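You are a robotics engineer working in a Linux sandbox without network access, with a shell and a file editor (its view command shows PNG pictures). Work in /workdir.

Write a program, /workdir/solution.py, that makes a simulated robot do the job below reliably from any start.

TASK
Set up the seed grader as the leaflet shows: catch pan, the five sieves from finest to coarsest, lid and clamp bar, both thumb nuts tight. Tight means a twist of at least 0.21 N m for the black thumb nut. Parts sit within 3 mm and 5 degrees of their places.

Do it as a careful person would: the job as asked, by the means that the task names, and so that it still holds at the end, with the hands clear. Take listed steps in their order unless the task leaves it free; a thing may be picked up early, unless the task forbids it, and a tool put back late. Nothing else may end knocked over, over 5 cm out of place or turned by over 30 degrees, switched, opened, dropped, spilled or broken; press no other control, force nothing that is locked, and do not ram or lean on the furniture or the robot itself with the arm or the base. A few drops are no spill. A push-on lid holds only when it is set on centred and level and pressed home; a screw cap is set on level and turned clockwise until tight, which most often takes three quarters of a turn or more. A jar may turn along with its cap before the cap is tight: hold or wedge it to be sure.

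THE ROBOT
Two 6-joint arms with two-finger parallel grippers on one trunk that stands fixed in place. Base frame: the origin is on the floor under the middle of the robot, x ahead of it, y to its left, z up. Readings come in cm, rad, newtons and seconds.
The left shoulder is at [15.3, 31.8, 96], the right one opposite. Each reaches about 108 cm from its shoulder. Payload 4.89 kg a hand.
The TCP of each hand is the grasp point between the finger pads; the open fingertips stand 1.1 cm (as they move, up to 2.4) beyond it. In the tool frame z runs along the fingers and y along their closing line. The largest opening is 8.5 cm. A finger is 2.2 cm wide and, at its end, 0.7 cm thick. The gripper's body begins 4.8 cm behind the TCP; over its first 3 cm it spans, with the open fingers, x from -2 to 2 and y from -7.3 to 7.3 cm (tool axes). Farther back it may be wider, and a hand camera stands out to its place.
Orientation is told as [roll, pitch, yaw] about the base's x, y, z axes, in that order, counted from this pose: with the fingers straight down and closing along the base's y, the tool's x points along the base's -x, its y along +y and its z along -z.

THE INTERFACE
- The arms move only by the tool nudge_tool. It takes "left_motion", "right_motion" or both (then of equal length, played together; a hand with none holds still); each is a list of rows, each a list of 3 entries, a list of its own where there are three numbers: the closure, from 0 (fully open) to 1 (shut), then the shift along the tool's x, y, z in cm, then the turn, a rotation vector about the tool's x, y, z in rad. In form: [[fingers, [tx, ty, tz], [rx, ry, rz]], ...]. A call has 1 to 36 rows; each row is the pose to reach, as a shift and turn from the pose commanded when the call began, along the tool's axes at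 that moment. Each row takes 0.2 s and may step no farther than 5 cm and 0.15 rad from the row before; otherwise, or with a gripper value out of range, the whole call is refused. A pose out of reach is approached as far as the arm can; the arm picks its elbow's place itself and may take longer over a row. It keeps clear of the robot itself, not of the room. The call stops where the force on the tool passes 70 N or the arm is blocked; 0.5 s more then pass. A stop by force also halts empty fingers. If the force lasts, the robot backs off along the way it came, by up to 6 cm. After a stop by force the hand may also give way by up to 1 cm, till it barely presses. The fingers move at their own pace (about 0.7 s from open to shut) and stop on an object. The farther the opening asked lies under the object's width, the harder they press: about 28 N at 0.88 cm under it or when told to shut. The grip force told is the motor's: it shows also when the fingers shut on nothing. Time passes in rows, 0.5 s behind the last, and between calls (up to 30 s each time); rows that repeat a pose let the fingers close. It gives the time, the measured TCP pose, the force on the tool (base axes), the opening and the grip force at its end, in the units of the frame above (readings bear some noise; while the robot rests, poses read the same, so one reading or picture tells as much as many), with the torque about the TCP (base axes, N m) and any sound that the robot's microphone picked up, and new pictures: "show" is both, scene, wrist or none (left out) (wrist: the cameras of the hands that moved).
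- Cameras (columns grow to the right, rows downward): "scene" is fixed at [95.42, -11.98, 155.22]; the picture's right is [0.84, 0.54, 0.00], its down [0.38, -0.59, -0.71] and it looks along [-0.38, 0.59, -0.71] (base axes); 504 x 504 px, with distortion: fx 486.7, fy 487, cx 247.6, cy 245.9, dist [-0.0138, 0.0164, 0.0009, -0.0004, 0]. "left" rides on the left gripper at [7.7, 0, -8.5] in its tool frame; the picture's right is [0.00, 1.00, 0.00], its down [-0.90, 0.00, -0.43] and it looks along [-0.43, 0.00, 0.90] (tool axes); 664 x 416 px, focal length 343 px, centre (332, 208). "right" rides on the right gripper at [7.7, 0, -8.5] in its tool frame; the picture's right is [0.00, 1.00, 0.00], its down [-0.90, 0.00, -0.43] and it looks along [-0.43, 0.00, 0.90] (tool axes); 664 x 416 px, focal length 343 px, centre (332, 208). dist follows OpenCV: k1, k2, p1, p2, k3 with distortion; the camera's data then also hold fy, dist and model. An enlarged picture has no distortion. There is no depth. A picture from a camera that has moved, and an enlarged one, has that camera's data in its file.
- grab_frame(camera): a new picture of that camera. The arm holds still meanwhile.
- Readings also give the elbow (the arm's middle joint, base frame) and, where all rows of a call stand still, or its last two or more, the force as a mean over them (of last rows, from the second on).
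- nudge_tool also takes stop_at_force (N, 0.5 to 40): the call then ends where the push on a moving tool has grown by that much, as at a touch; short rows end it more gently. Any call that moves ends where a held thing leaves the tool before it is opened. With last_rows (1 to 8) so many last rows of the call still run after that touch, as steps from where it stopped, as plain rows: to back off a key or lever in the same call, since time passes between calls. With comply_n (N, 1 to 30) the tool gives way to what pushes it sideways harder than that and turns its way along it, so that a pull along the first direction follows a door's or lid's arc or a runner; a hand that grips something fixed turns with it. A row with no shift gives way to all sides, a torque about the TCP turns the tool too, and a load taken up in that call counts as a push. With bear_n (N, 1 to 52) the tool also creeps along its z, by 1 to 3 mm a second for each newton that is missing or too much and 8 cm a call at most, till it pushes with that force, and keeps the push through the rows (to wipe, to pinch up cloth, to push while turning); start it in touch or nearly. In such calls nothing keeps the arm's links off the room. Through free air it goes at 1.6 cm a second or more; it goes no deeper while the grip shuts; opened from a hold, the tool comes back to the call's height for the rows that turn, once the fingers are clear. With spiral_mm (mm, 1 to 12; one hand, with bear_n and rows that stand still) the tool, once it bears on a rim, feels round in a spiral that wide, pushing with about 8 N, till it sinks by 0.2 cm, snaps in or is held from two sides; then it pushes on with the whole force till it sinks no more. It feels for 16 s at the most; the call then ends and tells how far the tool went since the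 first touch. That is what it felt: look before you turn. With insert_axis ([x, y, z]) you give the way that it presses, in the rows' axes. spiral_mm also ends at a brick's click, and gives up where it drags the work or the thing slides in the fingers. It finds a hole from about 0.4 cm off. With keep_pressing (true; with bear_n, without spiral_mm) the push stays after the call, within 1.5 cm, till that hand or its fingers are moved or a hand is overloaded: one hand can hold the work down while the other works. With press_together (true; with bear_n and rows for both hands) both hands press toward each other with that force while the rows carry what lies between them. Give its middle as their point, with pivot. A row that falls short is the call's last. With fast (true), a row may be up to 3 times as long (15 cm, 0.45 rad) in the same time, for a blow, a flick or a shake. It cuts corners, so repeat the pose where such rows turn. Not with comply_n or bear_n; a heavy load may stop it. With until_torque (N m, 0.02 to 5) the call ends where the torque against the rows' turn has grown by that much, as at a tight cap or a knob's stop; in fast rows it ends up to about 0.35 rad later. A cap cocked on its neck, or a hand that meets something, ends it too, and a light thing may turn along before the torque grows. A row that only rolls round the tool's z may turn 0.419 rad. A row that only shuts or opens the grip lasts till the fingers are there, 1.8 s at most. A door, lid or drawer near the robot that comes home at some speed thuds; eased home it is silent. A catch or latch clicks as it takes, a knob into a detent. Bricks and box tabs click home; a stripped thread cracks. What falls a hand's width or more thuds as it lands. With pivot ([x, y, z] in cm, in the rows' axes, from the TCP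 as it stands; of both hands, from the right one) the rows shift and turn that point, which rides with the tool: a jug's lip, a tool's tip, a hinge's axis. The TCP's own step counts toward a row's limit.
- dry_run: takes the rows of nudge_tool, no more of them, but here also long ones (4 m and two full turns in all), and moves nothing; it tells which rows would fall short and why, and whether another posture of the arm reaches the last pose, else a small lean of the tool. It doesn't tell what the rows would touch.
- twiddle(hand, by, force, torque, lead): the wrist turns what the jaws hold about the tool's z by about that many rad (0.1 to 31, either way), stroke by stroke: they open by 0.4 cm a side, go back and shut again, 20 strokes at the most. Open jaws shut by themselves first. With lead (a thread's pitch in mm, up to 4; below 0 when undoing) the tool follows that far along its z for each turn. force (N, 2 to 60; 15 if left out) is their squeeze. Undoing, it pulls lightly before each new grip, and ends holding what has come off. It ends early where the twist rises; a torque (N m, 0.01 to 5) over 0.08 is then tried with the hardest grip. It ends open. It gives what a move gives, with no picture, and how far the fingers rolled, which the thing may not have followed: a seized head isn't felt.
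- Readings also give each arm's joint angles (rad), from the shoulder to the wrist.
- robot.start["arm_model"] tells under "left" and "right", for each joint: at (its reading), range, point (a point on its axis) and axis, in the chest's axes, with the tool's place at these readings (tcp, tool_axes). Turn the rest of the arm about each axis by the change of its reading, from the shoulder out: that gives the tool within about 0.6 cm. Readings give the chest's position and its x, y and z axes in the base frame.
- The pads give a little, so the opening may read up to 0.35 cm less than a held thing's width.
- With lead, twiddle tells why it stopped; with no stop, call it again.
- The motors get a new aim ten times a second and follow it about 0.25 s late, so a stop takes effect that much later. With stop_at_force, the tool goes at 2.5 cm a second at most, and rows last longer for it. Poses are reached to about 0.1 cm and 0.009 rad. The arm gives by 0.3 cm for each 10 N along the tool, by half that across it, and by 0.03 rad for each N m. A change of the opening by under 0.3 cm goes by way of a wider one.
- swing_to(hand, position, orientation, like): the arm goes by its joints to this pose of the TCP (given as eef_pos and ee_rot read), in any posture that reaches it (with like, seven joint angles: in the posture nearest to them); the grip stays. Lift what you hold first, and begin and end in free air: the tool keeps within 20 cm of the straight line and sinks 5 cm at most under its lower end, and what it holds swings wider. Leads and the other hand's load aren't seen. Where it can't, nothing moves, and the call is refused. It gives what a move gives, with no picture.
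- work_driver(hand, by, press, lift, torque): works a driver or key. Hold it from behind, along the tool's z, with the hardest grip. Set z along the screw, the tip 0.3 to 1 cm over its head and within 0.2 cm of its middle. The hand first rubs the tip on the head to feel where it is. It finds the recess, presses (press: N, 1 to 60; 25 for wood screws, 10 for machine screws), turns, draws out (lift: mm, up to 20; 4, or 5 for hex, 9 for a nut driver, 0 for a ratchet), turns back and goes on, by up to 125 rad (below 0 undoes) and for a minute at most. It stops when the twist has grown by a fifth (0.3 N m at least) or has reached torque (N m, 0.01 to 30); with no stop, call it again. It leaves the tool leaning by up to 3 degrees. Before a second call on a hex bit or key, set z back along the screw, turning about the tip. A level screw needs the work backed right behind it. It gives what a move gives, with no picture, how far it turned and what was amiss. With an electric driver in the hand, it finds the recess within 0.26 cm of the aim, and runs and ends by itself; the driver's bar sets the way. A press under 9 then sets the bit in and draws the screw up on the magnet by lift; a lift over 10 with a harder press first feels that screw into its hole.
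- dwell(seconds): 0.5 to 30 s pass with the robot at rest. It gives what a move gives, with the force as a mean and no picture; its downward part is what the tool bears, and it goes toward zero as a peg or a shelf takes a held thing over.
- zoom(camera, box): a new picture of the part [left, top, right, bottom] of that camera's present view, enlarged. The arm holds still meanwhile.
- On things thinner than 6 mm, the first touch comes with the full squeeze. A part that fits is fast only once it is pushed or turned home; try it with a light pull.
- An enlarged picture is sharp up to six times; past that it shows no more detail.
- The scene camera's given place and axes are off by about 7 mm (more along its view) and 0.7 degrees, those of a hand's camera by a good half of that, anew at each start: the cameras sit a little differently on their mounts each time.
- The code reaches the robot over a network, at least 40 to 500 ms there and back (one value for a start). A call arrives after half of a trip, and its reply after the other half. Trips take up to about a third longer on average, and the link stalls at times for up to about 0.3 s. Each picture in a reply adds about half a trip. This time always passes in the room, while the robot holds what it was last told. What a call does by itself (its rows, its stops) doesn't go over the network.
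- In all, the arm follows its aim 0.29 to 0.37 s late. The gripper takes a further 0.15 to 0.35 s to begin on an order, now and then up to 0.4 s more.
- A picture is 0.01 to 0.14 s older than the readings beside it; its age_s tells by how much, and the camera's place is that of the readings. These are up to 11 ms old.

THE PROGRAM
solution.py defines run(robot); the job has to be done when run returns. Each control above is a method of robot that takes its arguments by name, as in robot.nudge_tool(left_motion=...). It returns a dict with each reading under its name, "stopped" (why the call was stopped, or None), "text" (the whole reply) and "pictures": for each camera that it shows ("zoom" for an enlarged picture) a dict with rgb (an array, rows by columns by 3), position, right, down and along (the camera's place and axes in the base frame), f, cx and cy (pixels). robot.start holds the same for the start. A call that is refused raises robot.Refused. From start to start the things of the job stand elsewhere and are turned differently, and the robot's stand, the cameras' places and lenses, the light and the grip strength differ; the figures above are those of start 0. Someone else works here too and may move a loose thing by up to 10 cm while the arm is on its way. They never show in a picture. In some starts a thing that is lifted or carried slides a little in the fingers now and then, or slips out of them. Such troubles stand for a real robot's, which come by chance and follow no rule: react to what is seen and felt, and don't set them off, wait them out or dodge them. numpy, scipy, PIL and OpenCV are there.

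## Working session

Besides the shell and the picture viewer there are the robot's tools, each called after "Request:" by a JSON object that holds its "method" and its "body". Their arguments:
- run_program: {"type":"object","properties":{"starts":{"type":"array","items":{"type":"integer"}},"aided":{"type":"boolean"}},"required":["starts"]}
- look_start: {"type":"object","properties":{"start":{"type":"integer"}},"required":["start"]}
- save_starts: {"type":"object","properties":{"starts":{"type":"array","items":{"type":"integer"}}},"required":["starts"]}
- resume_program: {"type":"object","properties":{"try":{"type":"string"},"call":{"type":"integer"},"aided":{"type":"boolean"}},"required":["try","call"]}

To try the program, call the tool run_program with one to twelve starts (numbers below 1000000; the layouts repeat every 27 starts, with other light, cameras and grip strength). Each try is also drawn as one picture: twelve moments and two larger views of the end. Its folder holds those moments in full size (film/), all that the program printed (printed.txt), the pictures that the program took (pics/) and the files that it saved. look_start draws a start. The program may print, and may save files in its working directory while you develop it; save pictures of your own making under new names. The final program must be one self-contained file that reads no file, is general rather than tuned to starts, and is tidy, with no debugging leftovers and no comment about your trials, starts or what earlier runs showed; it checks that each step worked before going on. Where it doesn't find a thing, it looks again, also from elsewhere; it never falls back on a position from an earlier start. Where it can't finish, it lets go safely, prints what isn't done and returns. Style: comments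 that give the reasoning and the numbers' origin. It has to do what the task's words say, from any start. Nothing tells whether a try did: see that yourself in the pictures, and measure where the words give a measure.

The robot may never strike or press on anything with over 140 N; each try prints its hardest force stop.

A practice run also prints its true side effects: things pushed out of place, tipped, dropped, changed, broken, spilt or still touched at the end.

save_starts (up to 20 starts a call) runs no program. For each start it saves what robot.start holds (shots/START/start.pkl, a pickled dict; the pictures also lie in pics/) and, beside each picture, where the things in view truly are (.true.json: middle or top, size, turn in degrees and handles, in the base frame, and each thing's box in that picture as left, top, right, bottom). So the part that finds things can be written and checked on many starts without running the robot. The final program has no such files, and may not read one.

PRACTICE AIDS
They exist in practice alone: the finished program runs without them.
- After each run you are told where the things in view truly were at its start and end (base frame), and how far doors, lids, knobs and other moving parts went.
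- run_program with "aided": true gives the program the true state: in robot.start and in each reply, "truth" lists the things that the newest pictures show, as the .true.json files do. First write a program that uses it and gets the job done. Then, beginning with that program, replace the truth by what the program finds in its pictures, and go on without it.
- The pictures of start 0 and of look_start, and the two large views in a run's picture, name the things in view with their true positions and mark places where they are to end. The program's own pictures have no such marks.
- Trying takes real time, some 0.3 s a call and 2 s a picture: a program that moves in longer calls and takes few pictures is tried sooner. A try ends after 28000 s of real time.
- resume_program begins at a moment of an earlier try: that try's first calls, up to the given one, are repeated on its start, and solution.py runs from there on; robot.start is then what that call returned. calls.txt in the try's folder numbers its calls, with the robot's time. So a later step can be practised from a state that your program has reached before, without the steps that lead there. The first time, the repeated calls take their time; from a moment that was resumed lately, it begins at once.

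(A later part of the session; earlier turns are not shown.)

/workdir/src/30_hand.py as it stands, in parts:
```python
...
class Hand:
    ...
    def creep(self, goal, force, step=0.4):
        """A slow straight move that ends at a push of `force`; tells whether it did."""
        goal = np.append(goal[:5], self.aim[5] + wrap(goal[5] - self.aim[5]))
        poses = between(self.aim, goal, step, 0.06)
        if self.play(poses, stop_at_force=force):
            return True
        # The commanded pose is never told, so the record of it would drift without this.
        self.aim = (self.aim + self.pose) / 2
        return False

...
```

```bash
cd /workdir && awk '$1>=280 && $1<=284 || $1>=308 && $1<=375' runs/025_start5/dbg.txt | sed 's/array//g; s/np.float..//g; s/stop_at_force/saf/' | cut -c1-190; echo; awk '$1>=369 && $1<=420 || $1>=465 && $1<=482' runs/025_start1/dbg.txt | sed 's/array//g; s/np.float..//g; s/stop_at_force/saf/' | cut -c1-190
```

```text
280 LOAD first nut [0. 0. 0.] 0.0 sup [0.54 0.54] TRUE-est (([-0.03, -0.05,  0.01]), 0)
281     r t 667.6 5 [ 83.81  -7.95 103.73   0.     0.52  -1.67] e [-0.   -0.11  0.16] F [ 0.5 -0.6 -0.5] T [0.02 0.   0.  ] g 3.11 {'saf': 7.0}  
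282 LOAD first nut [0. 0. 0.] 0.0 sup [0.59 0.59] TRUE-est (([-0.07, -0.06, -0.01]), 0)
283     r t 669.5 3 [ 83.79  -7.97 103.03   0.     0.52  -1.67] e [-0.02 -0.13  0.06] F [ 0.3 -0.1 -0.1] T [0.02 0.   0.01] g 3.11 {'saf': 4.0}  
284     r t 672.8 14 [ 83.77  -7.83 101.67   0.     0.52  -1.67] e [-0.03  0.07 -0.  ] F [0.4 0.9 0.8] T [ 0.07  0.04 -0.03] g 3.11 {'saf': 4.0} stopped in row 13 (right hand): the force on 
284 HOME first nut 0.6500000000000057 2 [-0.04  0.01 -0.05  0.    0.    0.  ]
308 SEAT second nut [-0.04  0.01  0.  ] 0.65 true [-0.06  0.06  0.  ] 0 stand None true (([-0.06,  0.01]), (-0.4))
308 TIGHTEN first nut
310     r t 731.1 49 [ 83.8   -7.6  105.     0.     0.     2.26] e [-0.05  0.06 -0.05] F [ 0.6 -0.9  0.2] T [ 0.03  0.04 -0.01] g 4.55   
311     r t 733.0 5 [ 83.85  -7.65 103.2    0.     0.     2.26] e [-0.    0.01 -0.05] F [-0.3  1.   0.1] T [0.03 0.04 0.  ] g 4.55 {'saf': 7.0}  
312     r t 734.1 1 [ 83.85  -7.66 103.2    0.     0.     2.26] e [-0.   -0.   -0.02] F [-0.4 -0.1  0.5] T [ 0.   -0.04  0.04] g 4.55   
313     r t 737.0 10 [ 83.76  -7.75 101.41   0.     0.     2.26] e [-0.09 -0.09  0.01] F [-0.6 -0.1  0.2] T [ 0.    0.02 -0.02] g 4.55 {'saf': 4.0}  
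314 SEAT first nut [ 0.02 -0.04  0.  ] 0.66 true [-0.05  0.06  0.  ] 0 stand None true (([-0.06,  0.01]), (-0.4))
315     r t 738.6 2 [ 83.91  -7.68 101.31   0.     0.     2.26] e [ 0.03  0.02 -0.09] F [ 0.5 -0.2  1. ] T [ 0.03  0.01 -0.01] g 4.55 {'saf': 4.0}  
316     r t 740.1 1 [ 83.88  -7.7  101.33   0.     0.     2.27] e [-0.01 -0.01 -0.02] F [-1.  -1.1  0.5] T [-0.03 -0.02  0.03] g 3.2   
318     r t 755.6 67 [ 83.8   -7.51 101.27   0.     0.01  -1.73] e [-0.09  0.18  0.06] F [-6.   2.4 -0.8] T [-0.02 -0.03  0.03] g 3.2 {'until_torque': 0.25}  
319     r t 757.9 1 [ 83.8   -7.51 101.26   0.     0.01  -1.73] e [-0.09  0.18  0.05] F [ 0.4 -0.6 -0.7] T [-0.01  0.    0.04] g 4.58   
321     r t 763.9 39 [ 83.92  -7.88 101.33  -0.01   0.    -2.81] e [ 0.03 -0.19  0.06] F [1.1 0.4 0.7] T [ 0.02 -0.02  0.02] g 4.58 {'saf': 7.0}  ['right hand out of reach, approached as far
322     r t 765.6 1 [ 83.83  -7.64 101.39  -0.01   0.    -2.81] e [-0.08  0.15  0.09] F [-1.2  5.6  1.3] T [ 0.03  0.04 -0.05] g 3.19   
323     r t 766.9 2 [ 83.83  -7.64 101.39  -0.01   0.    -2.81] e [-0.08  0.15  0.09] F [-1.2  6.2  1.8] T [ 0.07  0.05 -0.03] g 3.19   
324     r t 768.0 1 [ 83.84  -7.64 101.39  -0.01  -0.    -2.81] e [-0.05  0.05  0.03] F [-3.   3.9 -0.3] T [0.12 0.   0.05] g 3.19   
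326     r t 770.1 67 [ 83.84  -7.64 101.39  -0.02  -0.    -2.81] e [-0.05  0.05  0.17] F [-1.6  6.3 -0.2] T [0.19 0.08 0.01] g 3.19 {'until_torque': 0.25}  ['right hand out of reach, approac
327     r t 772.0 1 [ 83.84  -7.63 101.39  -0.02  -0.    -2.81] e [-0.05  0.06  0.17] F [ 0.   0.1 -0.2] T [0.02 0.04 0.01] g 4.56   
329     r t 774.3 39 [ 83.87  -7.81 101.39  -0.02  -0.    -2.8 ] e [-0.02 -0.12  0.11] F [ 0.8  0.6 -1. ] T [0.01 0.01 0.04] g 4.56 {'saf': 7.0}  ['right hand out of reach, approached as far
330     r t 776.0 1 [ 83.79  -7.64 101.45  -0.02   0.    -2.81] e [-0.09  0.11  0.12] F [-1.2  3.7  1.1] T [ 0.04  0.01 -0.03] g 3.21   
331     r t 777.3 2 [ 83.79  -7.64 101.45  -0.02   0.    -2.81] e [-0.09  0.11  0.12] F [-0.6  4.6  0.7] T [ 0.05  0.05 -0.04] g 3.21   
332     r t 778.6 1 [ 83.79  -7.65 101.45  -0.02   0.    -2.81] e [-0.08  0.03  0.1 ] F [-0.7  5.8  0.5] T [ 0.13  0.15 -0.05] g 3.21   
334     r t 780.8 67 [ 83.79  -7.65 101.45  -0.02   0.    -2.81] e [-0.08  0.03  0.23] F [-4.3  5.4  0.8] T [ 0.17  0.13 -0.02] g 3.21 {'until_torque': 0.25}  ['right hand out of reach, appr
335     r t 782.7 1 [ 83.79  -7.64 101.45  -0.02   0.    -2.81] e [-0.08  0.04  0.23] F [-0.1  0.1 -0.2] T [ 0.02 -0.01 -0.01] g 4.6   
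337     r t 784.8 39 [ 83.87  -7.92 101.43  -0.02   0.    -2.81] e [-0.   -0.24  0.15] F [ 0.4 -0.2 -0.2] T [ 0.02 -0.02  0.01] g 4.6 {'saf': 7.0}  ['right hand out of reach, approached as f
338     r t 786.5 1 [ 83.79  -7.68 101.49  -0.03   0.    -2.81] e [-0.08  0.12  0.14] F [-1.2  5.2  0.4] T [ 0.09  0.07 -0.01] g 3.21   
339     r t 787.9 2 [ 83.79  -7.68 101.49  -0.03   0.    -2.81] e [-0.08  0.12  0.14] F [-1.4  3.9  0.3] T [0.08 0.01 0.01] g 3.21   
340     r t 788.9 1 [ 83.8   -7.67 101.49  -0.03   0.    -2.81] e [-0.05  0.07  0.13] F [-3.8  4.1  0.1] T [0.12 0.01 0.02] g 3.21   
342     r t 791.1 67 [ 83.81  -7.68 101.48  -0.04   0.    -2.81] e [-0.04  0.06  0.26] F [-4.1  5.3  0.1] T [0.22 0.09 0.04] g 3.21 {'until_torque': 0.25}  ['right hand out of reach, approac
343     r t 793.0 1 [ 83.8   -7.68 101.48  -0.04   0.    -2.81] e [-0.05  0.06  0.26] F [-0.8 -0.8 -0.4] T [-0.02 -0.02 -0.02] g 4.63   
345     r t 795.2 39 [ 83.9   -7.93 101.47  -0.04   0.    -2.82] e [ 0.05 -0.19  0.19] F [-0.5  0.2 -0.4] T [-0.01 -0.03  0.  ] g 4.63 {'saf': 7.0}  ['right hand out of reach, approached as 
346     r t 796.8 1 [ 83.79  -7.69 101.54  -0.04   0.    -2.82] e [-0.08  0.15  0.16] F [-0.8  4.8  0.6] T [0.09 0.   0.03] g 3.2   
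347     r t 798.1 2 [ 83.79  -7.69 101.54  -0.04   0.    -2.82] e [-0.08  0.15  0.16] F [-1.7  5.3  0.7] T [0.1  0.02 0.04] g 3.2   
348     r t 799.2 1 [ 83.78  -7.69 101.54  -0.04   0.    -2.82] e [-0.07  0.07  0.14] F [-1.1  2.4  1.3] T [0.04 0.   0.01] g 3.2   
350     r t 801.4 67 [ 83.78  -7.69 101.54  -0.04   0.    -2.82] e [-0.07  0.07  0.28] F [1.6 5.  1.5] T [ 0.09  0.07 -0.03] g 3.2 {'until_torque': 0.25}  ['right hand out of reach, approach
351     r t 803.3 1 [ 83.78  -7.68 101.54  -0.04   0.    -2.82] e [-0.07  0.08  0.28] F [0.3 0.1 0. ] T [ 0.01 -0.02 -0.03] g 4.63   
353     r t 805.4 39 [ 83.8   -7.9  101.54  -0.04   0.    -2.82] e [-0.05 -0.14  0.22] F [ 0.7 -0.3 -0.1] T [ 0.02  0.   -0.02] g 4.63 {'saf': 7.0}  ['right hand out of reach, approached as 
354     r t 807.1 1 [ 83.76  -7.72 101.6   -0.04   0.    -2.81] e [-0.06  0.11  0.17] F [-3.5  3.3  2.3] T [0.04 0.02 0.  ] g 3.2   
355     r t 808.4 2 [ 83.76  -7.72 101.6   -0.04   0.    -2.81] e [-0.06  0.11  0.17] F [-3.   3.1  2.2] T [0.07 0.02 0.03] g 3.2   
356     r t 809.5 1 [ 83.76  -7.72 101.6   -0.04   0.    -2.81] e [-0.02  0.06  0.11] F [-0.8  2.9  0.2] T [0.06 0.03 0.03] g 3.2   
358     r t 811.7 67 [ 83.76  -7.72 101.6   -0.04   0.    -2.81] e [-0.02  0.06  0.25] F [-1.6  6.8  0.2] T [0.09 0.01 0.02] g 3.2 {'until_torque': 0.25}  ['right hand out of reach, approach
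359     r t 813.6 1 [ 83.76  -7.71 101.59  -0.04   0.    -2.81] e [-0.02  0.07  0.24] F [ 0.1 -0.7  0.5] T [0.01 0.01 0.03] g 4.62   
361     r t 815.8 39 [ 83.79  -7.85 101.6   -0.04   0.    -2.81] e [ 0.01 -0.07  0.19] F [-0.1  0.2  0.6] T [ 0.   -0.02 -0.03] g 4.62 {'saf': 7.0}  ['right hand out of reach, approached as 
362     r t 817.3 1 [ 83.67  -7.77 101.64  -0.05   0.01  -2.82] e [-0.12  0.05  0.13] F [-1.7  3.7  0.1] T [ 0.15  0.03 -0.01] g 3.18   
363     r t 818.5 2 [ 83.67  -7.77 101.64  -0.05   0.01  -2.82] e [-0.12  0.05  0.13] F [-1.9  4.2 -0.1] T [ 0.15  0.05 -0.02] g 3.27   
364     r t 819.6 1 [ 83.68  -7.77 101.64  -0.05   0.01  -2.82] e [-0.08 -0.02  0.14] F [-1.6  4.1  0.4] T [ 0.14  0.04 -0.02] g 3.27   
366     r t 821.8 67 [ 83.68  -7.77 101.64  -0.05   0.01  -2.82] e [-0.08 -0.02  0.28] F [-3.5  4.3  1.4] T [-0.02  0.    0.04] g 3.27 {'until_torque': 0.25}  ['right hand out of reach, appr
367     r t 823.7 1 [ 83.67  -7.77 101.64  -0.05   0.01  -2.82] e [-0.09 -0.02  0.28] F [-0.3 -0.4 -0.1] T [-0.01 -0.02  0.01] g 4.6   
369     r t 825.9 39 [ 83.72  -7.89 101.64  -0.05   0.01  -2.82] e [-0.04 -0.14  0.22] F [-0.1  0.4 -0.3] T [-0.02  0.    0.01] g 4.6 {'saf': 7.0}  ['right hand out of reach, approached as f
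370     r t 827.3 1 [ 83.7   -7.78 101.69  -0.06   0.    -2.82] e [-0.04  0.04  0.16] F [-0.6  3.4  1.3] T [ 0.03 -0.03 -0.03] g 3.23   
371     r t 828.6 2 [ 83.7   -7.78 101.69  -0.06   0.    -2.82] e [-0.04  0.04  0.16] F [-1.1  1.6  0.9] T [ 0.06 -0.02 -0.05] g 3.23   
372     r t 829.7 1 [ 83.69  -7.78 101.69  -0.06   0.    -2.82] e [-0.03  0.02  0.13] F [-0.3  5.6 -0.5] T [ 0.03  0.01 -0.04] g 3.23   
374     r t 831.9 67 [ 83.7   -7.79 101.69  -0.06   0.    -2.82] e [-0.02  0.01  0.27] F [-1.5  5.5 -0.8] T [ 0.13 -0.01  0.  ] g 3.23 {'until_torque': 0.25}  ['right hand out of reach, appr
375     r t 833.8 1 [ 83.7   -7.78 101.69  -0.06   0.    -2.82] e [-0.02  0.02  0.27] F [ 0.  -0.5 -0.2] T [ 0.    0.01 -0.01] g 4.61   

369 SEAT second nut [-0.05 -0.    0.  ] 0.71 true [ 0.08 -0.09  0.  ] 0 stand None true (([ 0.05, -0.06]), (0.2))
369 TIGHTEN first nut
370     r t 878.8 30 [ 43.87 -41.9  111.96   0.    -0.     0.  ] e [-0.13  0.1  -0.04] F [0.1 0.5 1.3] T [-0.01  0.01  0.01] g 4.66   
371     l t 886.1 33 [ 86.87   1.46 105.95  -0.    -0.39   0.55] e [0.01 0.05 0.22] F [0.7 0.3 0.4] T [0.   0.04 0.03] g 4.57   
372     l t 888.0 6 [ 86.97   1.05 103.83   0.    -0.35   0.6 ] e [ 0.09 -0.07  0.4 ] F [-0.7 -0.5  0.8] T [-0.03 -0.02 -0.01] g 4.57 {'saf': 7.0}  
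373     l t 889.0 1 [ 86.98   1.04 103.8    0.    -0.35   0.6 ] e [ 0.06 -0.05  0.17] F [0.1 0.2 0.6] T [-0.01 -0.03 -0.01] g 4.57   
374     l t 891.9 11 [ 86.8    1.1  101.65   0.    -0.35   0.6 ] e [-0.08 -0.02  0.07] F [-0.3 -0.9  0.4] T [0.01 0.   0.  ] g 4.57 {'saf': 4.0}  
375 SEAT first nut [-0.07 -0.05  0.  ] 0.61 true [ 0.12 -0.02  0.  ] 0 stand None true (([ 0.05, -0.06]), (0.2))
376     l t 893.2 2 [ 86.67   1.02 101.68  -0.01  -0.35   0.6 ] e [-0.14 -0.06  0.1 ] F [0.1 0.9 0.5] T [-0.03 -0.02  0.03] g 4.57 {'saf': 4.0}  
377     l t 894.5 1 [ 86.72   0.97 101.7   -0.01  -0.35   0.6 ] e [-0.02 -0.08  0.07] F [ 3.  -3.4  0.9] T [-0.05  0.   -0.02] g 3.17   
378     l t 895.6 2 [ 86.72   0.97 101.7   -0.01  -0.35   0.6 ] e [-0.02 -0.08  0.07] F [ 1.9 -2.7 -0.3] T [-0.02 -0.01  0.  ] g 3.17   
379     l t 896.5 1 [ 86.73   0.96 101.69  -0.01  -0.34   0.6 ] e [-0.04 -0.05  0.07] F [-4.3 -0.7  0.9] T [-0.04 -0.03 -0.01] g 3.17   
380     l t 904.2 35 [ 86.95   1.35 101.64   0.    -0.35  -1.5 ] e [0.18 0.34 0.12] F [5.3 4.6 2.9] T [0.   0.11 0.04] g 3.17 {'until_torque': 0.25}  
381     l t 906.4 1 [ 86.97   1.35 101.64   0.    -0.35  -1.5 ] e [0.2  0.34 0.12] F [-0.6 -0.6 -0.6] T [-0.02  0.    0.  ] g 4.63   
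382     l t 914.1 35 [ 86.83   1.02 101.52  -0.    -0.35   0.59] e [ 0.06  0.01 -0.06] F [ 0.   0.2 -0.2] T [0.03 0.04 0.  ] g 4.63 {'saf': 7.0}  
383     l t 915.6 1 [ 86.81   0.98 101.49  -0.01  -0.35   0.6 ] e [ 0.01 -0.03 -0.06] F [-0.6 -0.5  0.4] T [ 0.    0.   -0.01] g 3.16   
384     l t 923.4 35 [ 86.9    1.28 101.5   -0.    -0.35  -1.5 ] e [0.1  0.27 0.05] F [-2.3  9.1  0.3] T [ 0.22 -0.28  0.04] g 3.14 {'until_torque': 0.25}  
385     l t 925.5 1 [ 86.89   1.32 101.48   0.    -0.34  -1.5 ] e [0.09 0.31 0.03] F [ 0.5  0.6 -0.8] T [-0.04  0.    0.03] g 4.58   
386     l t 933.5 35 [ 86.78   0.94 101.52  -0.    -0.35   0.59] e [-0.02 -0.07  0.01] F [ 0.3 -0.6 -0.1] T [ 0.01 -0.01  0.05] g 4.58 {'saf': 7.0}  
387     l t 935.0 1 [ 86.74   1.02 101.56   0.    -0.35   0.59] e [-0.05  0.04  0.05] F [-1.   2.3  0.6] T [ 0.07  0.06 -0.04] g 3.1   
388     l t 936.1 2 [ 86.74   1.02 101.56   0.    -0.35   0.59] e [-0.05  0.04  0.05] F [-2.5  3.1  0. ] T [ 0.04  0.   -0.01] g 3.1   
389     l t 937.0 1 [ 86.74   1.03 101.56  -0.    -0.35   0.59] e [-0.01  0.01  0.04] F [-3.4 -0.3  1.3] T [ 0.02 -0.01 -0.04] g 3.1   
390     l t 944.7 35 [ 86.9    1.34 101.51   0.    -0.35  -1.5 ] e [0.15 0.32 0.1 ] F [-1.2  6.6  2. ] T [ 0.2  -0.05  0.03] g 3.1 {'until_torque': 0.25}  
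391     l t 946.7 1 [ 86.89   1.35 101.51   0.    -0.35  -1.5 ] e [0.14 0.33 0.1 ] F [ 0.4  0.9 -0.4] T [0.03 0.02 0.01] g 4.64   
392     l t 954.4 35 [ 86.7    1.09 101.54  -0.01  -0.35   0.59] e [-0.05  0.07  0.07] F [-0.1 -0.6  0. ] T [ 0.03 -0.01 -0.03] g 4.64 {'saf': 7.0}  
393     l t 956.5 1 [ 86.73   1.04 101.51  -0.01  -0.35   0.59] e [ 0.   -0.02  0.  ] F [ 0.3 -0.2 -0.4] T [ 0.    0.03 -0.02] g 3.15   
394     l t 964.2 35 [ 86.88   1.4  101.45  -0.01  -0.35  -1.49] e [0.15 0.34 0.04] F [-0.3  7.5  0.5] T [ 0.2  -0.06  0.05] g 3.15 {'until_torque': 0.25}  
395     l t 966.0 1 [ 86.88   1.41 101.46  -0.01  -0.35  -1.5 ] e [0.15 0.35 0.05] F [-0.2  0.9 -0.6] T [ 0.01  0.02 -0.01] g 4.61   
396     l t 973.7 35 [ 86.78   1.08 101.45  -0.01  -0.35   0.59] e [ 0.05  0.02 -0.02] F [ 0.2 -0.2  0.3] T [ 0.01  0.   -0.01] g 4.61 {'saf': 7.0}  
397     l t 975.0 1 [ 86.73   1.11 101.5   -0.01  -0.35   0.59] e [-0.02  0.04  0.04] F [-1.7  1.8  0.4] T [0.05 0.08 0.  ] g 3.09   
398     l t 976.1 2 [ 86.73   1.11 101.5   -0.01  -0.35   0.59] e [-0.02  0.04  0.04] F [-0.3  1.7  0.1] T [ 0.07  0.06 -0.02] g 3.09   
399     l t 977.1 1 [ 86.73   1.11 101.5   -0.01  -0.35   0.59] e [-0.02  0.02  0.04] F [-1.3  1.   0.1] T [0.09 0.03 0.01] g 3.09   
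400     l t 984.8 35 [ 86.95   1.42 101.46  -0.    -0.34  -1.49] e [0.2  0.33 0.1 ] F [5.  5.7 1.8] T [0.2  0.07 0.04] g 3.09 {'until_torque': 0.25}  
401     l t 987.0 1 [ 86.97   1.42 101.45  -0.01  -0.34  -1.49] e [0.22 0.33 0.09] F [-0.6 -0.6 -1.5] T [ 0.01  0.   -0.03] g 4.62   
402     l t 994.7 35 [ 86.84   1.16 101.4   -0.    -0.35   0.59] e [ 0.09  0.07 -0.02] F [ 0.4  1.  -1.2] T [-0.01  0.    0.01] g 4.62 {'saf': 7.0}  
403     l t 996.0 1 [ 86.84   1.18 101.45  -0.    -0.35   0.59] e [0.05 0.05 0.04] F [-1.2  1.1 -0.3] T [0.03 0.   0.02] g 3.09   
404     l t 1003.7 35 [ 86.92   1.4  101.38  -0.    -0.35  -1.5 ] e [0.13 0.27 0.07] F [-0.9  7.1  0.9] T [ 0.19 -0.05  0.02] g 3.09 {'until_torque': 0.25}  
405     l t 1005.5 1 [ 86.92   1.41 101.39  -0.    -0.35  -1.5 ] e [0.13 0.28 0.08] F [-0.5  0.8  0. ] T [-0.01 -0.03 -0.01] g 4.61   
406     l t 1013.2 35 [ 86.81   1.06 101.31  -0.    -0.35   0.6 ] e [ 0.02 -0.07 -0.06] F [-0.9  0.6 -0.5] T [0.   0.01 0.03] g 4.61 {'saf': 7.0}  
407     l t 1014.5 1 [ 86.76   1.13 101.36   0.    -0.35   0.6 ] e [-0.04  0.04  0.02] F [-1.9  3.1  0.3] T [ 0.07  0.01 -0.03] g 3.06   
408     l t 1015.6 2 [ 86.76   1.13 101.36   0.    -0.34   0.59] e [-0.04  0.04  0.02] F [-3.3  2.4  0.4] T [0.08 0.04 0.02] g 3.06   
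409     l t 1016.5 1 [ 86.76   1.14 101.36   0.    -0.34   0.6 ] e [0.01 0.01 0.  ] F [ 0.4  0.3 -0.6] T [0.05 0.01 0.03] g 3.06   
410     l t 1024.5 35 [ 86.86   1.39 101.37   0.    -0.34  -1.5 ] e [0.11 0.26 0.12] F [-0.3 10.3  2.1] T [ 0.25 -0.24  0.06] g 3.06 {'until_torque': 0.25}  
411     l t 1026.6 1 [ 86.82   1.46 101.31   0.    -0.34  -1.5 ] e [0.07 0.33 0.06] F [-0.7  0.  -0.1] T [ 0.02 -0.02 -0.02] g 4.6   
412     l t 1034.3 35 [ 86.7    1.09 101.3   -0.01  -0.35   0.6 ] e [-0.05 -0.04 -0.01] F [ 0.3 -0.1 -0.1] T [0.02 0.   0.  ] g 4.6 {'saf': 7.0}  
413     l t 1035.9 1 [ 86.67   1.13 101.29  -0.01  -0.35   0.6 ] e [-0.05  0.02 -0.02] F [-1.4  1.7  0.6] T [0.07 0.03 0.01] g 3.06   
414     l t 1037.0 2 [ 86.67   1.13 101.29  -0.01  -0.35   0.6 ] e [-0.05  0.02 -0.02] F [-1.3  1.  -0.2] T [0.08 0.03 0.  ] g 3.06   
415     l t 1037.9 1 [ 86.67   1.13 101.29  -0.01  -0.35   0.6 ] e [-0.04  0.01 -0.01] F [-0.6  0.4 -0.3] T [0.03 0.   0.03] g 3.06   
416     l t 1045.6 35 [ 86.77   1.54 101.27  -0.01  -0.34  -1.5 ] e [0.06 0.42 0.07] F [2.7 7.9 1.5] T [0.22 0.03 0.02] g 3.06 {'until_torque': 0.25}  
417     l t 1047.8 1 [ 86.77   1.54 101.27  -0.01  -0.34  -1.5 ] e [0.06 0.42 0.07] F [ 0.3 -0.7  0.1] T [-0.01  0.    0.01] g 4.59   
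418     l t 1055.5 35 [ 86.77   1.14 101.33  -0.01  -0.35   0.59] e [0.06 0.02 0.07] F [-0.8  0.6 -0.4] T [ 0.02 -0.03 -0.05] g 4.59 {'saf': 7.0}  
419     l t 1057.5 1 [ 86.68   1.3  101.42   0.    -0.35   0.59] e [-0.06  0.17  0.12] F [-4.8  5.8  2.1] T [ 0.14 -0.07 -0.04] g 3.09   
420     l t 1058.6 2 [ 86.68   1.3  101.42  -0.    -0.35   0.59] e [-0.06  0.17  0.12] F [-3.3  5.5  0.9] T [ 0.18 -0.08 -0.04] g 3.09   
465     l t 1241.0 1 [ 86.57   1.41 100.99  -0.    -0.35   0.59] e [ 0.02 -0.    0.05] F [ 0.   0.  -0.3] T [-0.03 -0.04 -0.01] g 3.07   
466     l t 1248.7 35 [ 86.63   1.51 100.96  -0.01  -0.35  -1.5 ] e [0.08 0.1  0.12] F [5.4 2.5 3.1] T [0.   0.11 0.07] g 3.07 {'until_torque': 0.25}  
467     l t 1250.8 1 [ 86.64   1.51 100.96  -0.01  -0.35  -1.5 ] e [0.09 0.1  0.12] F [-1.   0.3  0.1] T [-0.03  0.04  0.  ] g 4.58   
468     l t 1258.6 35 [ 86.63   1.37 100.82  -0.01  -0.35   0.6 ] e [ 0.08 -0.04 -0.08] F [-0.1  0.3 -0.3] T [-0.03  0.02 -0.01] g 4.58 {'saf': 7.0}  
469     l t 1260.1 1 [ 86.55   1.42 100.86  -0.01  -0.35   0.6 ] e [-0.04  0.03  0.  ] F [-2.2  1.4  0.7] T [0.03 0.03 0.01] g 3.08   
470     l t 1261.2 2 [ 86.55   1.42 100.86  -0.01  -0.35   0.6 ] e [-0.04  0.03  0.  ] F [-2.1  2.8  0. ] T [0.01 0.02 0.01] g 3.08   
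471     l t 1262.1 1 [ 86.55   1.42 100.86  -0.01  -0.35   0.6 ] e [-0.01 -0.01 -0.  ] F [ 0.9 -1.1  0.5] T [0.05 0.05 0.01] g 3.08   
472     l t 1264.5 35 [ 86.54   1.46 100.86  -0.01  -0.35   0.21] e [0. 0. 0.] F [ 0.3 -2.4  0.5] T [ 0.02 -0.05 -0.24] g 3.08 {'until_torque': 0.25} stopped in row 7 (left hand): the torque
473     l t 1266.0 4 [ 86.54   1.45 100.85  -0.    -0.35   0.17] e [ 0.   -0.01 -0.01] F [0.7 3.5 0.3] T [0.29 0.08 0.27] g 3.08   
474     l t 1267.5 4 [ 86.53   1.46 100.85  -0.    -0.35   0.12] e [-0.01  0.   -0.01] F [ 2.5 -0.4  0.3] T [ 0.43 -0.04  0.21] g 3.08   
475     l t 1269.0 4 [ 86.53   1.46 100.85  -0.    -0.35   0.08] e [-0.01  0.   -0.01] F [-0.5  1.4  0.8] T [-0.33  0.1   0.21] g 3.08   
476     l t 1270.6 4 [ 86.53   1.47 100.85  -0.01  -0.35   0.03] e [-0.01  0.01 -0.01] F [-0.6 -0.3  0.6] T [-0.5   0.13  0.14] g 3.14   
477     l t 1272.1 4 [ 86.53   1.47 100.85  -0.01  -0.35  -0.02] e [-0.01  0.01 -0.01] F [-0.8  0.9  0.3] T [-0.41  0.11  0.27] g 3.14   
478     l t 1273.6 4 [ 86.53   1.47 100.85  -0.01  -0.35  -0.07] e [-0.01  0.01 -0.01] F [0.5 4.3 0.3] T [-0.25  0.15  0.5 ] g 3.14   
479     l t 1275.6 1 [ 86.54   1.47 100.86  -0.    -0.35  -0.07] e [0.   0.01 0.  ] F [ 0.1  0.5 -0.2] T [ 0.   -0.05 -0.01] g 4.64   
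480     l t 1278.1 9 [ 86.11   1.24 104.4   -0.01  -0.33  -0.08] e [ 0.07 -0.04 -0.01] F [-0.8  0.7 -0.1] T [ 0.01 -0.01 -0.04] g 4.64 {'saf': 7.0}  
481     l t 1280.2 7 [ 84.48   0.35 109.09   0.    -0.35   0.36] e [-0.    0.1  -0.07] F [-0.6 -1.8  0.1] T [-0.01  0.    0.01] g 4.64   
482 SEAT first nut [-0.34  0.34  0.  ] 0.66 true [-0.28  0.28 -0.04] 0 stand None true (([-0.15,  0.34]), (1.2))
482 TIGHTEN second nut
```

```bash
cd /workdir && cat > dev/show.sh <<'EOF'
#!/bin/sh
# show.sh RUN FROM TO [width]
awk -v a=$2 -v b=$3 '$1>=a && $1<=b' /workdir/runs/$1/dbg.txt | sed "s/array//g; s/np.float..//g; s/{'stop_at_force': \([0-9]*\).0}/saf\1/; s/  */ /g; s/\[ /[/g; s/ (right hand)//; s/ (left hand)//" | cut -c1-${4:-165}
EOF
chmod +x dev/show.sh; dev/show.sh 025_start2 318 324; echo; dev/show.sh 025_start12 236 242; echo; dev/show.sh 025_start1 66 96;  dev/show.sh 025_start1 125 140 | grep "LOAD\|TAKE"; dev/show.sh 025_start12 90 105
```

```text
318 l t 589.6 13 [71.64 27.93 83.33 -0.01 0.1 -1.02] e [-0.07 -0.03 -0.1 ] F [0.5 0.9 -0.4] T [0. 0. -0.01] g 4.05 
319 l t 590.7 1 [71.64 27.93 83.33 -0.01 0.1 -1.02] e [-0.07 -0.03 -0.1 ] F [0. 0.4 0.9] T [-0.02 -0.02 0.01] g 4.64 
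320 notice {'first nut': ([71.7 , 27.95]), 'second nut': ([77.69, 41.92])}
321 l t 595.2 17 [71.59 27.99 76.88 -0.01 0.1 -1.02] e [-0.11 0.04 -0.05] F [-0.3 1.2 0.9] T [-0.01 -0.01 0. ] g 4.64 saf4 
322 l t 596.5 1 [71.59 27.99 76.87 -0.01 0.1 -1.02] e [-0.05 0.02 -0.04] F [0. 0.4 -0.4] T [-0.03 -0.01 -0.01] g 2.23 
323 l t 597.8 1 [71.59 27.99 76.87 -0.01 0.1 -1.02] e [-0.05 0.02 -0.04] F [-0.2 0. 0.4] T [0.04 0.01 -0.02] g 4.65 
324 l t 601.8 17 [71.65 28.01 83.43 0. 0.1 -1.01] e [-0.05 0.06 -0. ] F [0.3 -0.6 -0.1] T [0.02 0.02 -0.01] g 4.65 saf7 
324 TROUBLE the fingers did not get round the first nut

236 l t 573.2 4 [89.48 55.72 83.49 0. 0.14 -0.98] e [0.02 0.02 0.03] F [-0.9 1.4 0.2] T [0. 0.03 0.01] g 4.03 saf7 
237 l t 574.8 1 [89.47 55.72 83.52 0. 0.14 -0.98] e [-0. 0.01 0.05] F [-0.3 -0.3 -0.1] T [-0.04 0.01 0.01] g 4.65 
238 notice {'first nut': ([89.41, 55.71])}
239 l t 580.0 17 [89.46 55.69 77.04 0. 0.14 -0.98] e [0.05 -0.02 0.08] F [-0.4 1. 0.1] T [0. 0. 0.] g 4.65 saf4 
240 l t 581.5 1 [89.47 55.69 77.04 0. 0.14 -0.98] e [0.03 -0.01 0.04] F [-0.2 -0.2 0.6] T [0. 0. 0.] g 2.25 
241 l t 583.1 1 [89.47 55.69 77.04 0. 0.14 -0.98] e [0.03 -0.01 0.04] F [0.1 -0.4 -0.9] T [0. -0.02 0.01] g 4.64 
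242 l t 587.5 17 [89.48 55.75 83.4 0. 0.14 -0.98] e [0.07 0.04 -0.06] F [0.3 0.2 0.1] T [0.02 -0.02 0.01] g 4.64 saf7 
242 TROUBLE the fingers did not get round the first nut

66 r t 195.8 17 [73.73 -13.39 76.43 -0. 0. 1.78] e [-0.06 0.05 0.1 ] F [-0.1 0. -0.5] T [0. -0.03 0. ] g 8.52 saf4 
67 r t 197.3 1 [73.72 -13.38 76.44 -0. 0. 1.78] e [-0.04 0.04 0.06] F [-0.5 -0.1 0.6] T [0. -0.06 0.01] g 7.7 
68 TAKE catch pan True (([-0.08, -0.04, 0. ]), (0.43))
69 r t 201.6 17 [73.62 -13.56 82.87 -0. 0. 1.78] e [-0.17 -0.12 0.04] F [0.1 -0.4 -0.9] T [0. -0.03 -0.02] g 7.7 saf7 
70 LOAD catch pan [0. 0. 0.] 0.0 sup [0.62 0.63] TRUE-est (([-0.05, -0.07, 0.07]), 0)
71 r t 205.9 16 [83.15 -7.5 102.32 0. 0.61 2.44] e [0.03 0.01 0. ] F [0.6 -1. -0.4] T [-0.02 -0.02 0.03] g 7.7 
72 LOAD catch pan [0. 0. 0.] 0.0 sup [0.65 0.66] TRUE-est (([-0.04, -0.02, 0.01]), 35)
73 r t 208.1 6 [90.49 -4.29 102.31 0. 0.61 2.44] e [0.07 -0.05 -0.01] F [0. 0.7 -1.4] T [-0.03 0.01 0. ] g 7.7 
74 LOAD catch pan [0. 0. 0.] 0.0 sup [0.67 0.66] TRUE-est (([-0.09, -0.05, 0.02]), 35)
75 r t 215.5 32 [88.4 -4.51 89.74 0. 0.01 2.55] e [0.13 0. -0.05] F [0.5 0.8 -1.7] T [0. -0.02 0. ] g 7.7 saf7 
76 LOAD catch pan [0.47 -0.03 -0.45] -3.0 sup [0.47 0.73] TRUE-est (([-0.05, 0.02, 0.05]), 3)
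77 r t 218.4 18 [85.85 -4.85 90.22 0.01 -0.02 2.72] e [0. -0.19 0.15] F [6.1 2. -0.5] T [-0.12 0.18 -0.32] g 7.7 saf7 stopped in row 9: the force on the tool changed
78 r t 220.5 7 [88.37 -4.7 89.87 0. 0. 2.55] e [0.04 -0.19 0.1 ] F [-0.1 -0.3 0.2] T [0.01 -0.04 0. ] g 7.7 saf7 
78 TROUBLE the right hand touched something on its way
79 LOAD catch pan [0. 0. 0.] 0.0 sup [0.73 0.72] TRUE-est (([-0.09, 0.01, 0.02]), 4)
80 r t 223.3 18 [85.79 -4.93 90.31 0.01 -0.03 2.72] e [-0.02 -0.17 0.18] F [5.2 1.7 -1. ] T [-0.1 0.21 -0.33] g 7.7 saf7 stopped in row 9: the force on the tool chan
81 r t 225.5 7 [88.26 -4.84 90. 0.01 0. 2.54] e [-0.09 -0.23 0.18] F [0. 0.7 -0.7] T [0.02 0.02 0. ] g 7.7 saf7 
81 TROUBLE the right hand touched something on its way
82 LOAD catch pan [0. 0. 0.] 0.0 sup [0.74 0.74] TRUE-est (([-0.13, 0.05, -0.01]), 4)
83 r t 228.3 18 [85.66 -5.07 90.49 0.01 -0.03 2.73] e [0.01 -0.18 0.26] F [5.1 1.7 -1.2] T [-0.1 0.22 -0.31] g 7.7 saf7 stopped in row 9: the force on the tool chang
84 r t 230.4 7 [88.08 -4.97 90.14 0.01 0. 2.53] e [-0.23 -0.25 0.23] F [-0.1 0.2 0.2] T [0. 0.01 0.04] g 7.7 saf7 
84 TROUBLE the right hand touched something on its way
85 LOAD catch pan [0. 0. 0.] 0.0 sup [0.74 0.76] TRUE-est (([-0.1 , 0.03, -0.05]), 4)
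86 r t 233.1 18 [85.97 -5.17 90.35 0.01 -0.02 2.69] e [-0.02 -0.19 0.06] F [5.9 1.4 -1.9] T [-0.05 0.2 -0.3 ] g 7.7 saf7 stopped in row 8: the force on the tool chan
87 r t 235.2 6 [88.11 -4.92 90.12 0.01 -0.01 2.53] e [-0.08 -0.07 0.1 ] F [0.1 0.1 -0.6] T [-0.01 0.02 -0.02] g 7.7 saf7 
87 TROUBLE the right hand touched something on its way
88 LOAD catch pan [0. 0. 0.] 0.0 sup [0.74 0.74] TRUE-est (([-0.05, 0.01, 0.07]), 4)
89 r t 240.4 20 [82.87 -8.66 94.38 0.01 0.02 2.81] e [-0.09 -0.22 0.04] F [0.1 -0.8 -0.1] T [-0.01 0.03 0.02] g 7.7 saf7 
90 LOAD catch pan [0. 0. 0.] 0.0 sup [0.76 0.76] TRUE-est (([-0.08, -0.01, 0.02]), 3)
91 r t 243.1 8 [76.97 -16.65 87.47 0. 0.05 2.51] e [0.04 -0.01 0.07] F [-0.3 0.7 -0.7] T [0.01 -0.01 -0.01] g 7.7 
92 LOAD catch pan [0. 0. 0.] 0.0 sup [0.76 0.76] TRUE-est (([-0.05, 0.06, 0.03]), 1)
93 r t 244.8 4 [76.94 -16.72 83.46 0. 0.05 2.51] e [0.01 -0.08 0.06] F [0. -0.4 0.2] T [-0.02 0.01 0.01] g 7.7 
94 LOAD catch pan [0. 0. 0.] 0.0 sup [0.68 0.67] TRUE-est (([-0.03, -0.01, 0.04]), 1)
95 r t 250.6 24 [76.88 -16.73 77.49 0. 0.05 2.51] e [-0.05 -0.09 -0.01] F [0.4 0.2 -0.4] T [0.01 -0.02 0.03] g 7.7 saf4 
96 r t 253.0 9 [76.98 -16.62 76.92 0. 0.06 2.51] e [0.08 0.06 0. ] F [-0.7 -0.3 0.9] T [-0.02 -0.03 0. ] g 7.7 saf4 stopped in row 9: the force on the tool changed b
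96 HOME catch pan 0.0 2 [0.05 0.02 0.02 0. 0. -0. ]
126 TAKE catch pan True (([0.06, 0.05, 0. ]), (0.67))
128 LOAD catch pan [0. 0. 0.] 0.0 sup [0.72 0.73] TRUE-est (([-0.03, -0.05, 0.02]), 0)
130 LOAD catch pan [0. 0. 0.] 0.0 sup [0.72 0.71] TRUE-est (([-0.03, -0.02, -0.02]), 49)
132 LOAD catch pan [0. 0. 0.] 0.0 sup [0.76 0.77] TRUE-est (([0.03, -0.04, -0.02]), 49)
134 LOAD catch pan [0. 0. 0.] 0.0 sup [0.67 0.67] TRUE-est (([-0.05, 0.02, -0.05]), 1)
136 LOAD catch pan [0. 0. 0.] 0.0 sup [0.69 0.69] TRUE-est (([-0.04, -0. , -0.06]), 0)
90 l t 247.3 11 [79. 44.74 82.9 0. -0.17 0.56] e [0.06 -0.01 -0.07] F [-0.4 -0.3 0.6] T [0. 0.02 0.04] g 8.52 
91 l t 248.5 1 [78.99 44.74 82.92 0. -0.17 0.56] e [0.05 -0.01 -0.05] F [-0.2 0.3 0.1] T [-0.04 0. -0.01] g 8.52 
92 notice {'yellow sieve': ([78.99, 44.74]), 'first nut': ([89.46, 55.7 ])}
93 l t 254.1 17 [79.09 44.75 76.4 -0. -0.17 0.52] e [0.1 0.01 -0.07] F [-0.7 -0.7 -0.6] T [-0.04 0.02 0.02] g 8.52 saf4 
94 l t 256.5 1 [79.1 44.74 76.42 -0. -0.17 0.52] e [0.06 -0. -0.02] F [-0.5 1. 1.1] T [0.01 -0.04 -0.01] g 7.72 
95 TAKE yellow sieve True (([-0.01, -0.01, 0. ]), (0.64))
96 l t 261.4 17 [79.07 44.64 82.94 -0. -0.17 0.52] e [0.08 -0.1 -0.03] F [0.5 -0.7 0.1] T [0.01 0.04 0.02] g 7.72 saf7 
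97 LOAD yellow sieve [0. 0. 0.] 0.0 sup [0.68 0.68] TRUE-est (([0.03, -0.05, -0.02]), 0)
98 l t 263.9 4 [74.69 43.75 83.01 0.01 -0.17 0.52] e [-0.05 -0.04 0.09] F [-0.6 -0.6 -0.3] T [-0.01 0.02 0.01] g 7.72 
99 LOAD yellow sieve [0. 0. 0.] 0.0 sup [0.7 0.7] TRUE-est (([0.01, -0.06, 0.01]), 1)
100 l t 270.3 24 [74.68 43.82 76.99 0.01 -0.17 0.52] e [-0.06 0.03 -0.03] F [0.5 -0.3 -0.9] T [-0.03 0.02 -0.01] g 7.69 saf4 
101 l t 272.4 9 [74.7 43.83 76.71 0.01 -0.17 0.52] e [-0.01 0.03 0. ] F [-0.3 0.4 1.3] T [-0.02 0.02 0.01] g 7.69 saf4 stopped in row 6: the force on the tool change
102 l t 274.0 3 [74.76 43.87 76.98 0. -0.17 0.52] e [0.08 0.03 -0.03] F [0.3 0.4 -0.5] T [0.01 -0.02 0.01] g 7.69 saf4 
103 l t 275.8 9 [74.67 43.93 76.71 0. -0.17 0.52] e [-0.05 0.07 -0. ] F [-0.1 0.1 0.7] T [-0.04 -0.03 0. ] g 7.69 saf4 stopped in row 5: the force on the tool change
104 l t 277.4 3 [74.66 43.74 76.98 -0. -0.18 0.52] e [-0.09 0.06 -0.03] F [-0.6 0.3 0.1] T [0.04 -0.02 0.03] g 7.69 saf4 
105 l t 279.5 9 [74.69 43.71 76.75 -0. -0.18 0.52] e [-0.01 -0. 0. ] F [0.2 0.4 0.6] T [-0.02 0.05 -0.02] g 7.69 saf4 stopped in row 7: the force on the tool changed
```

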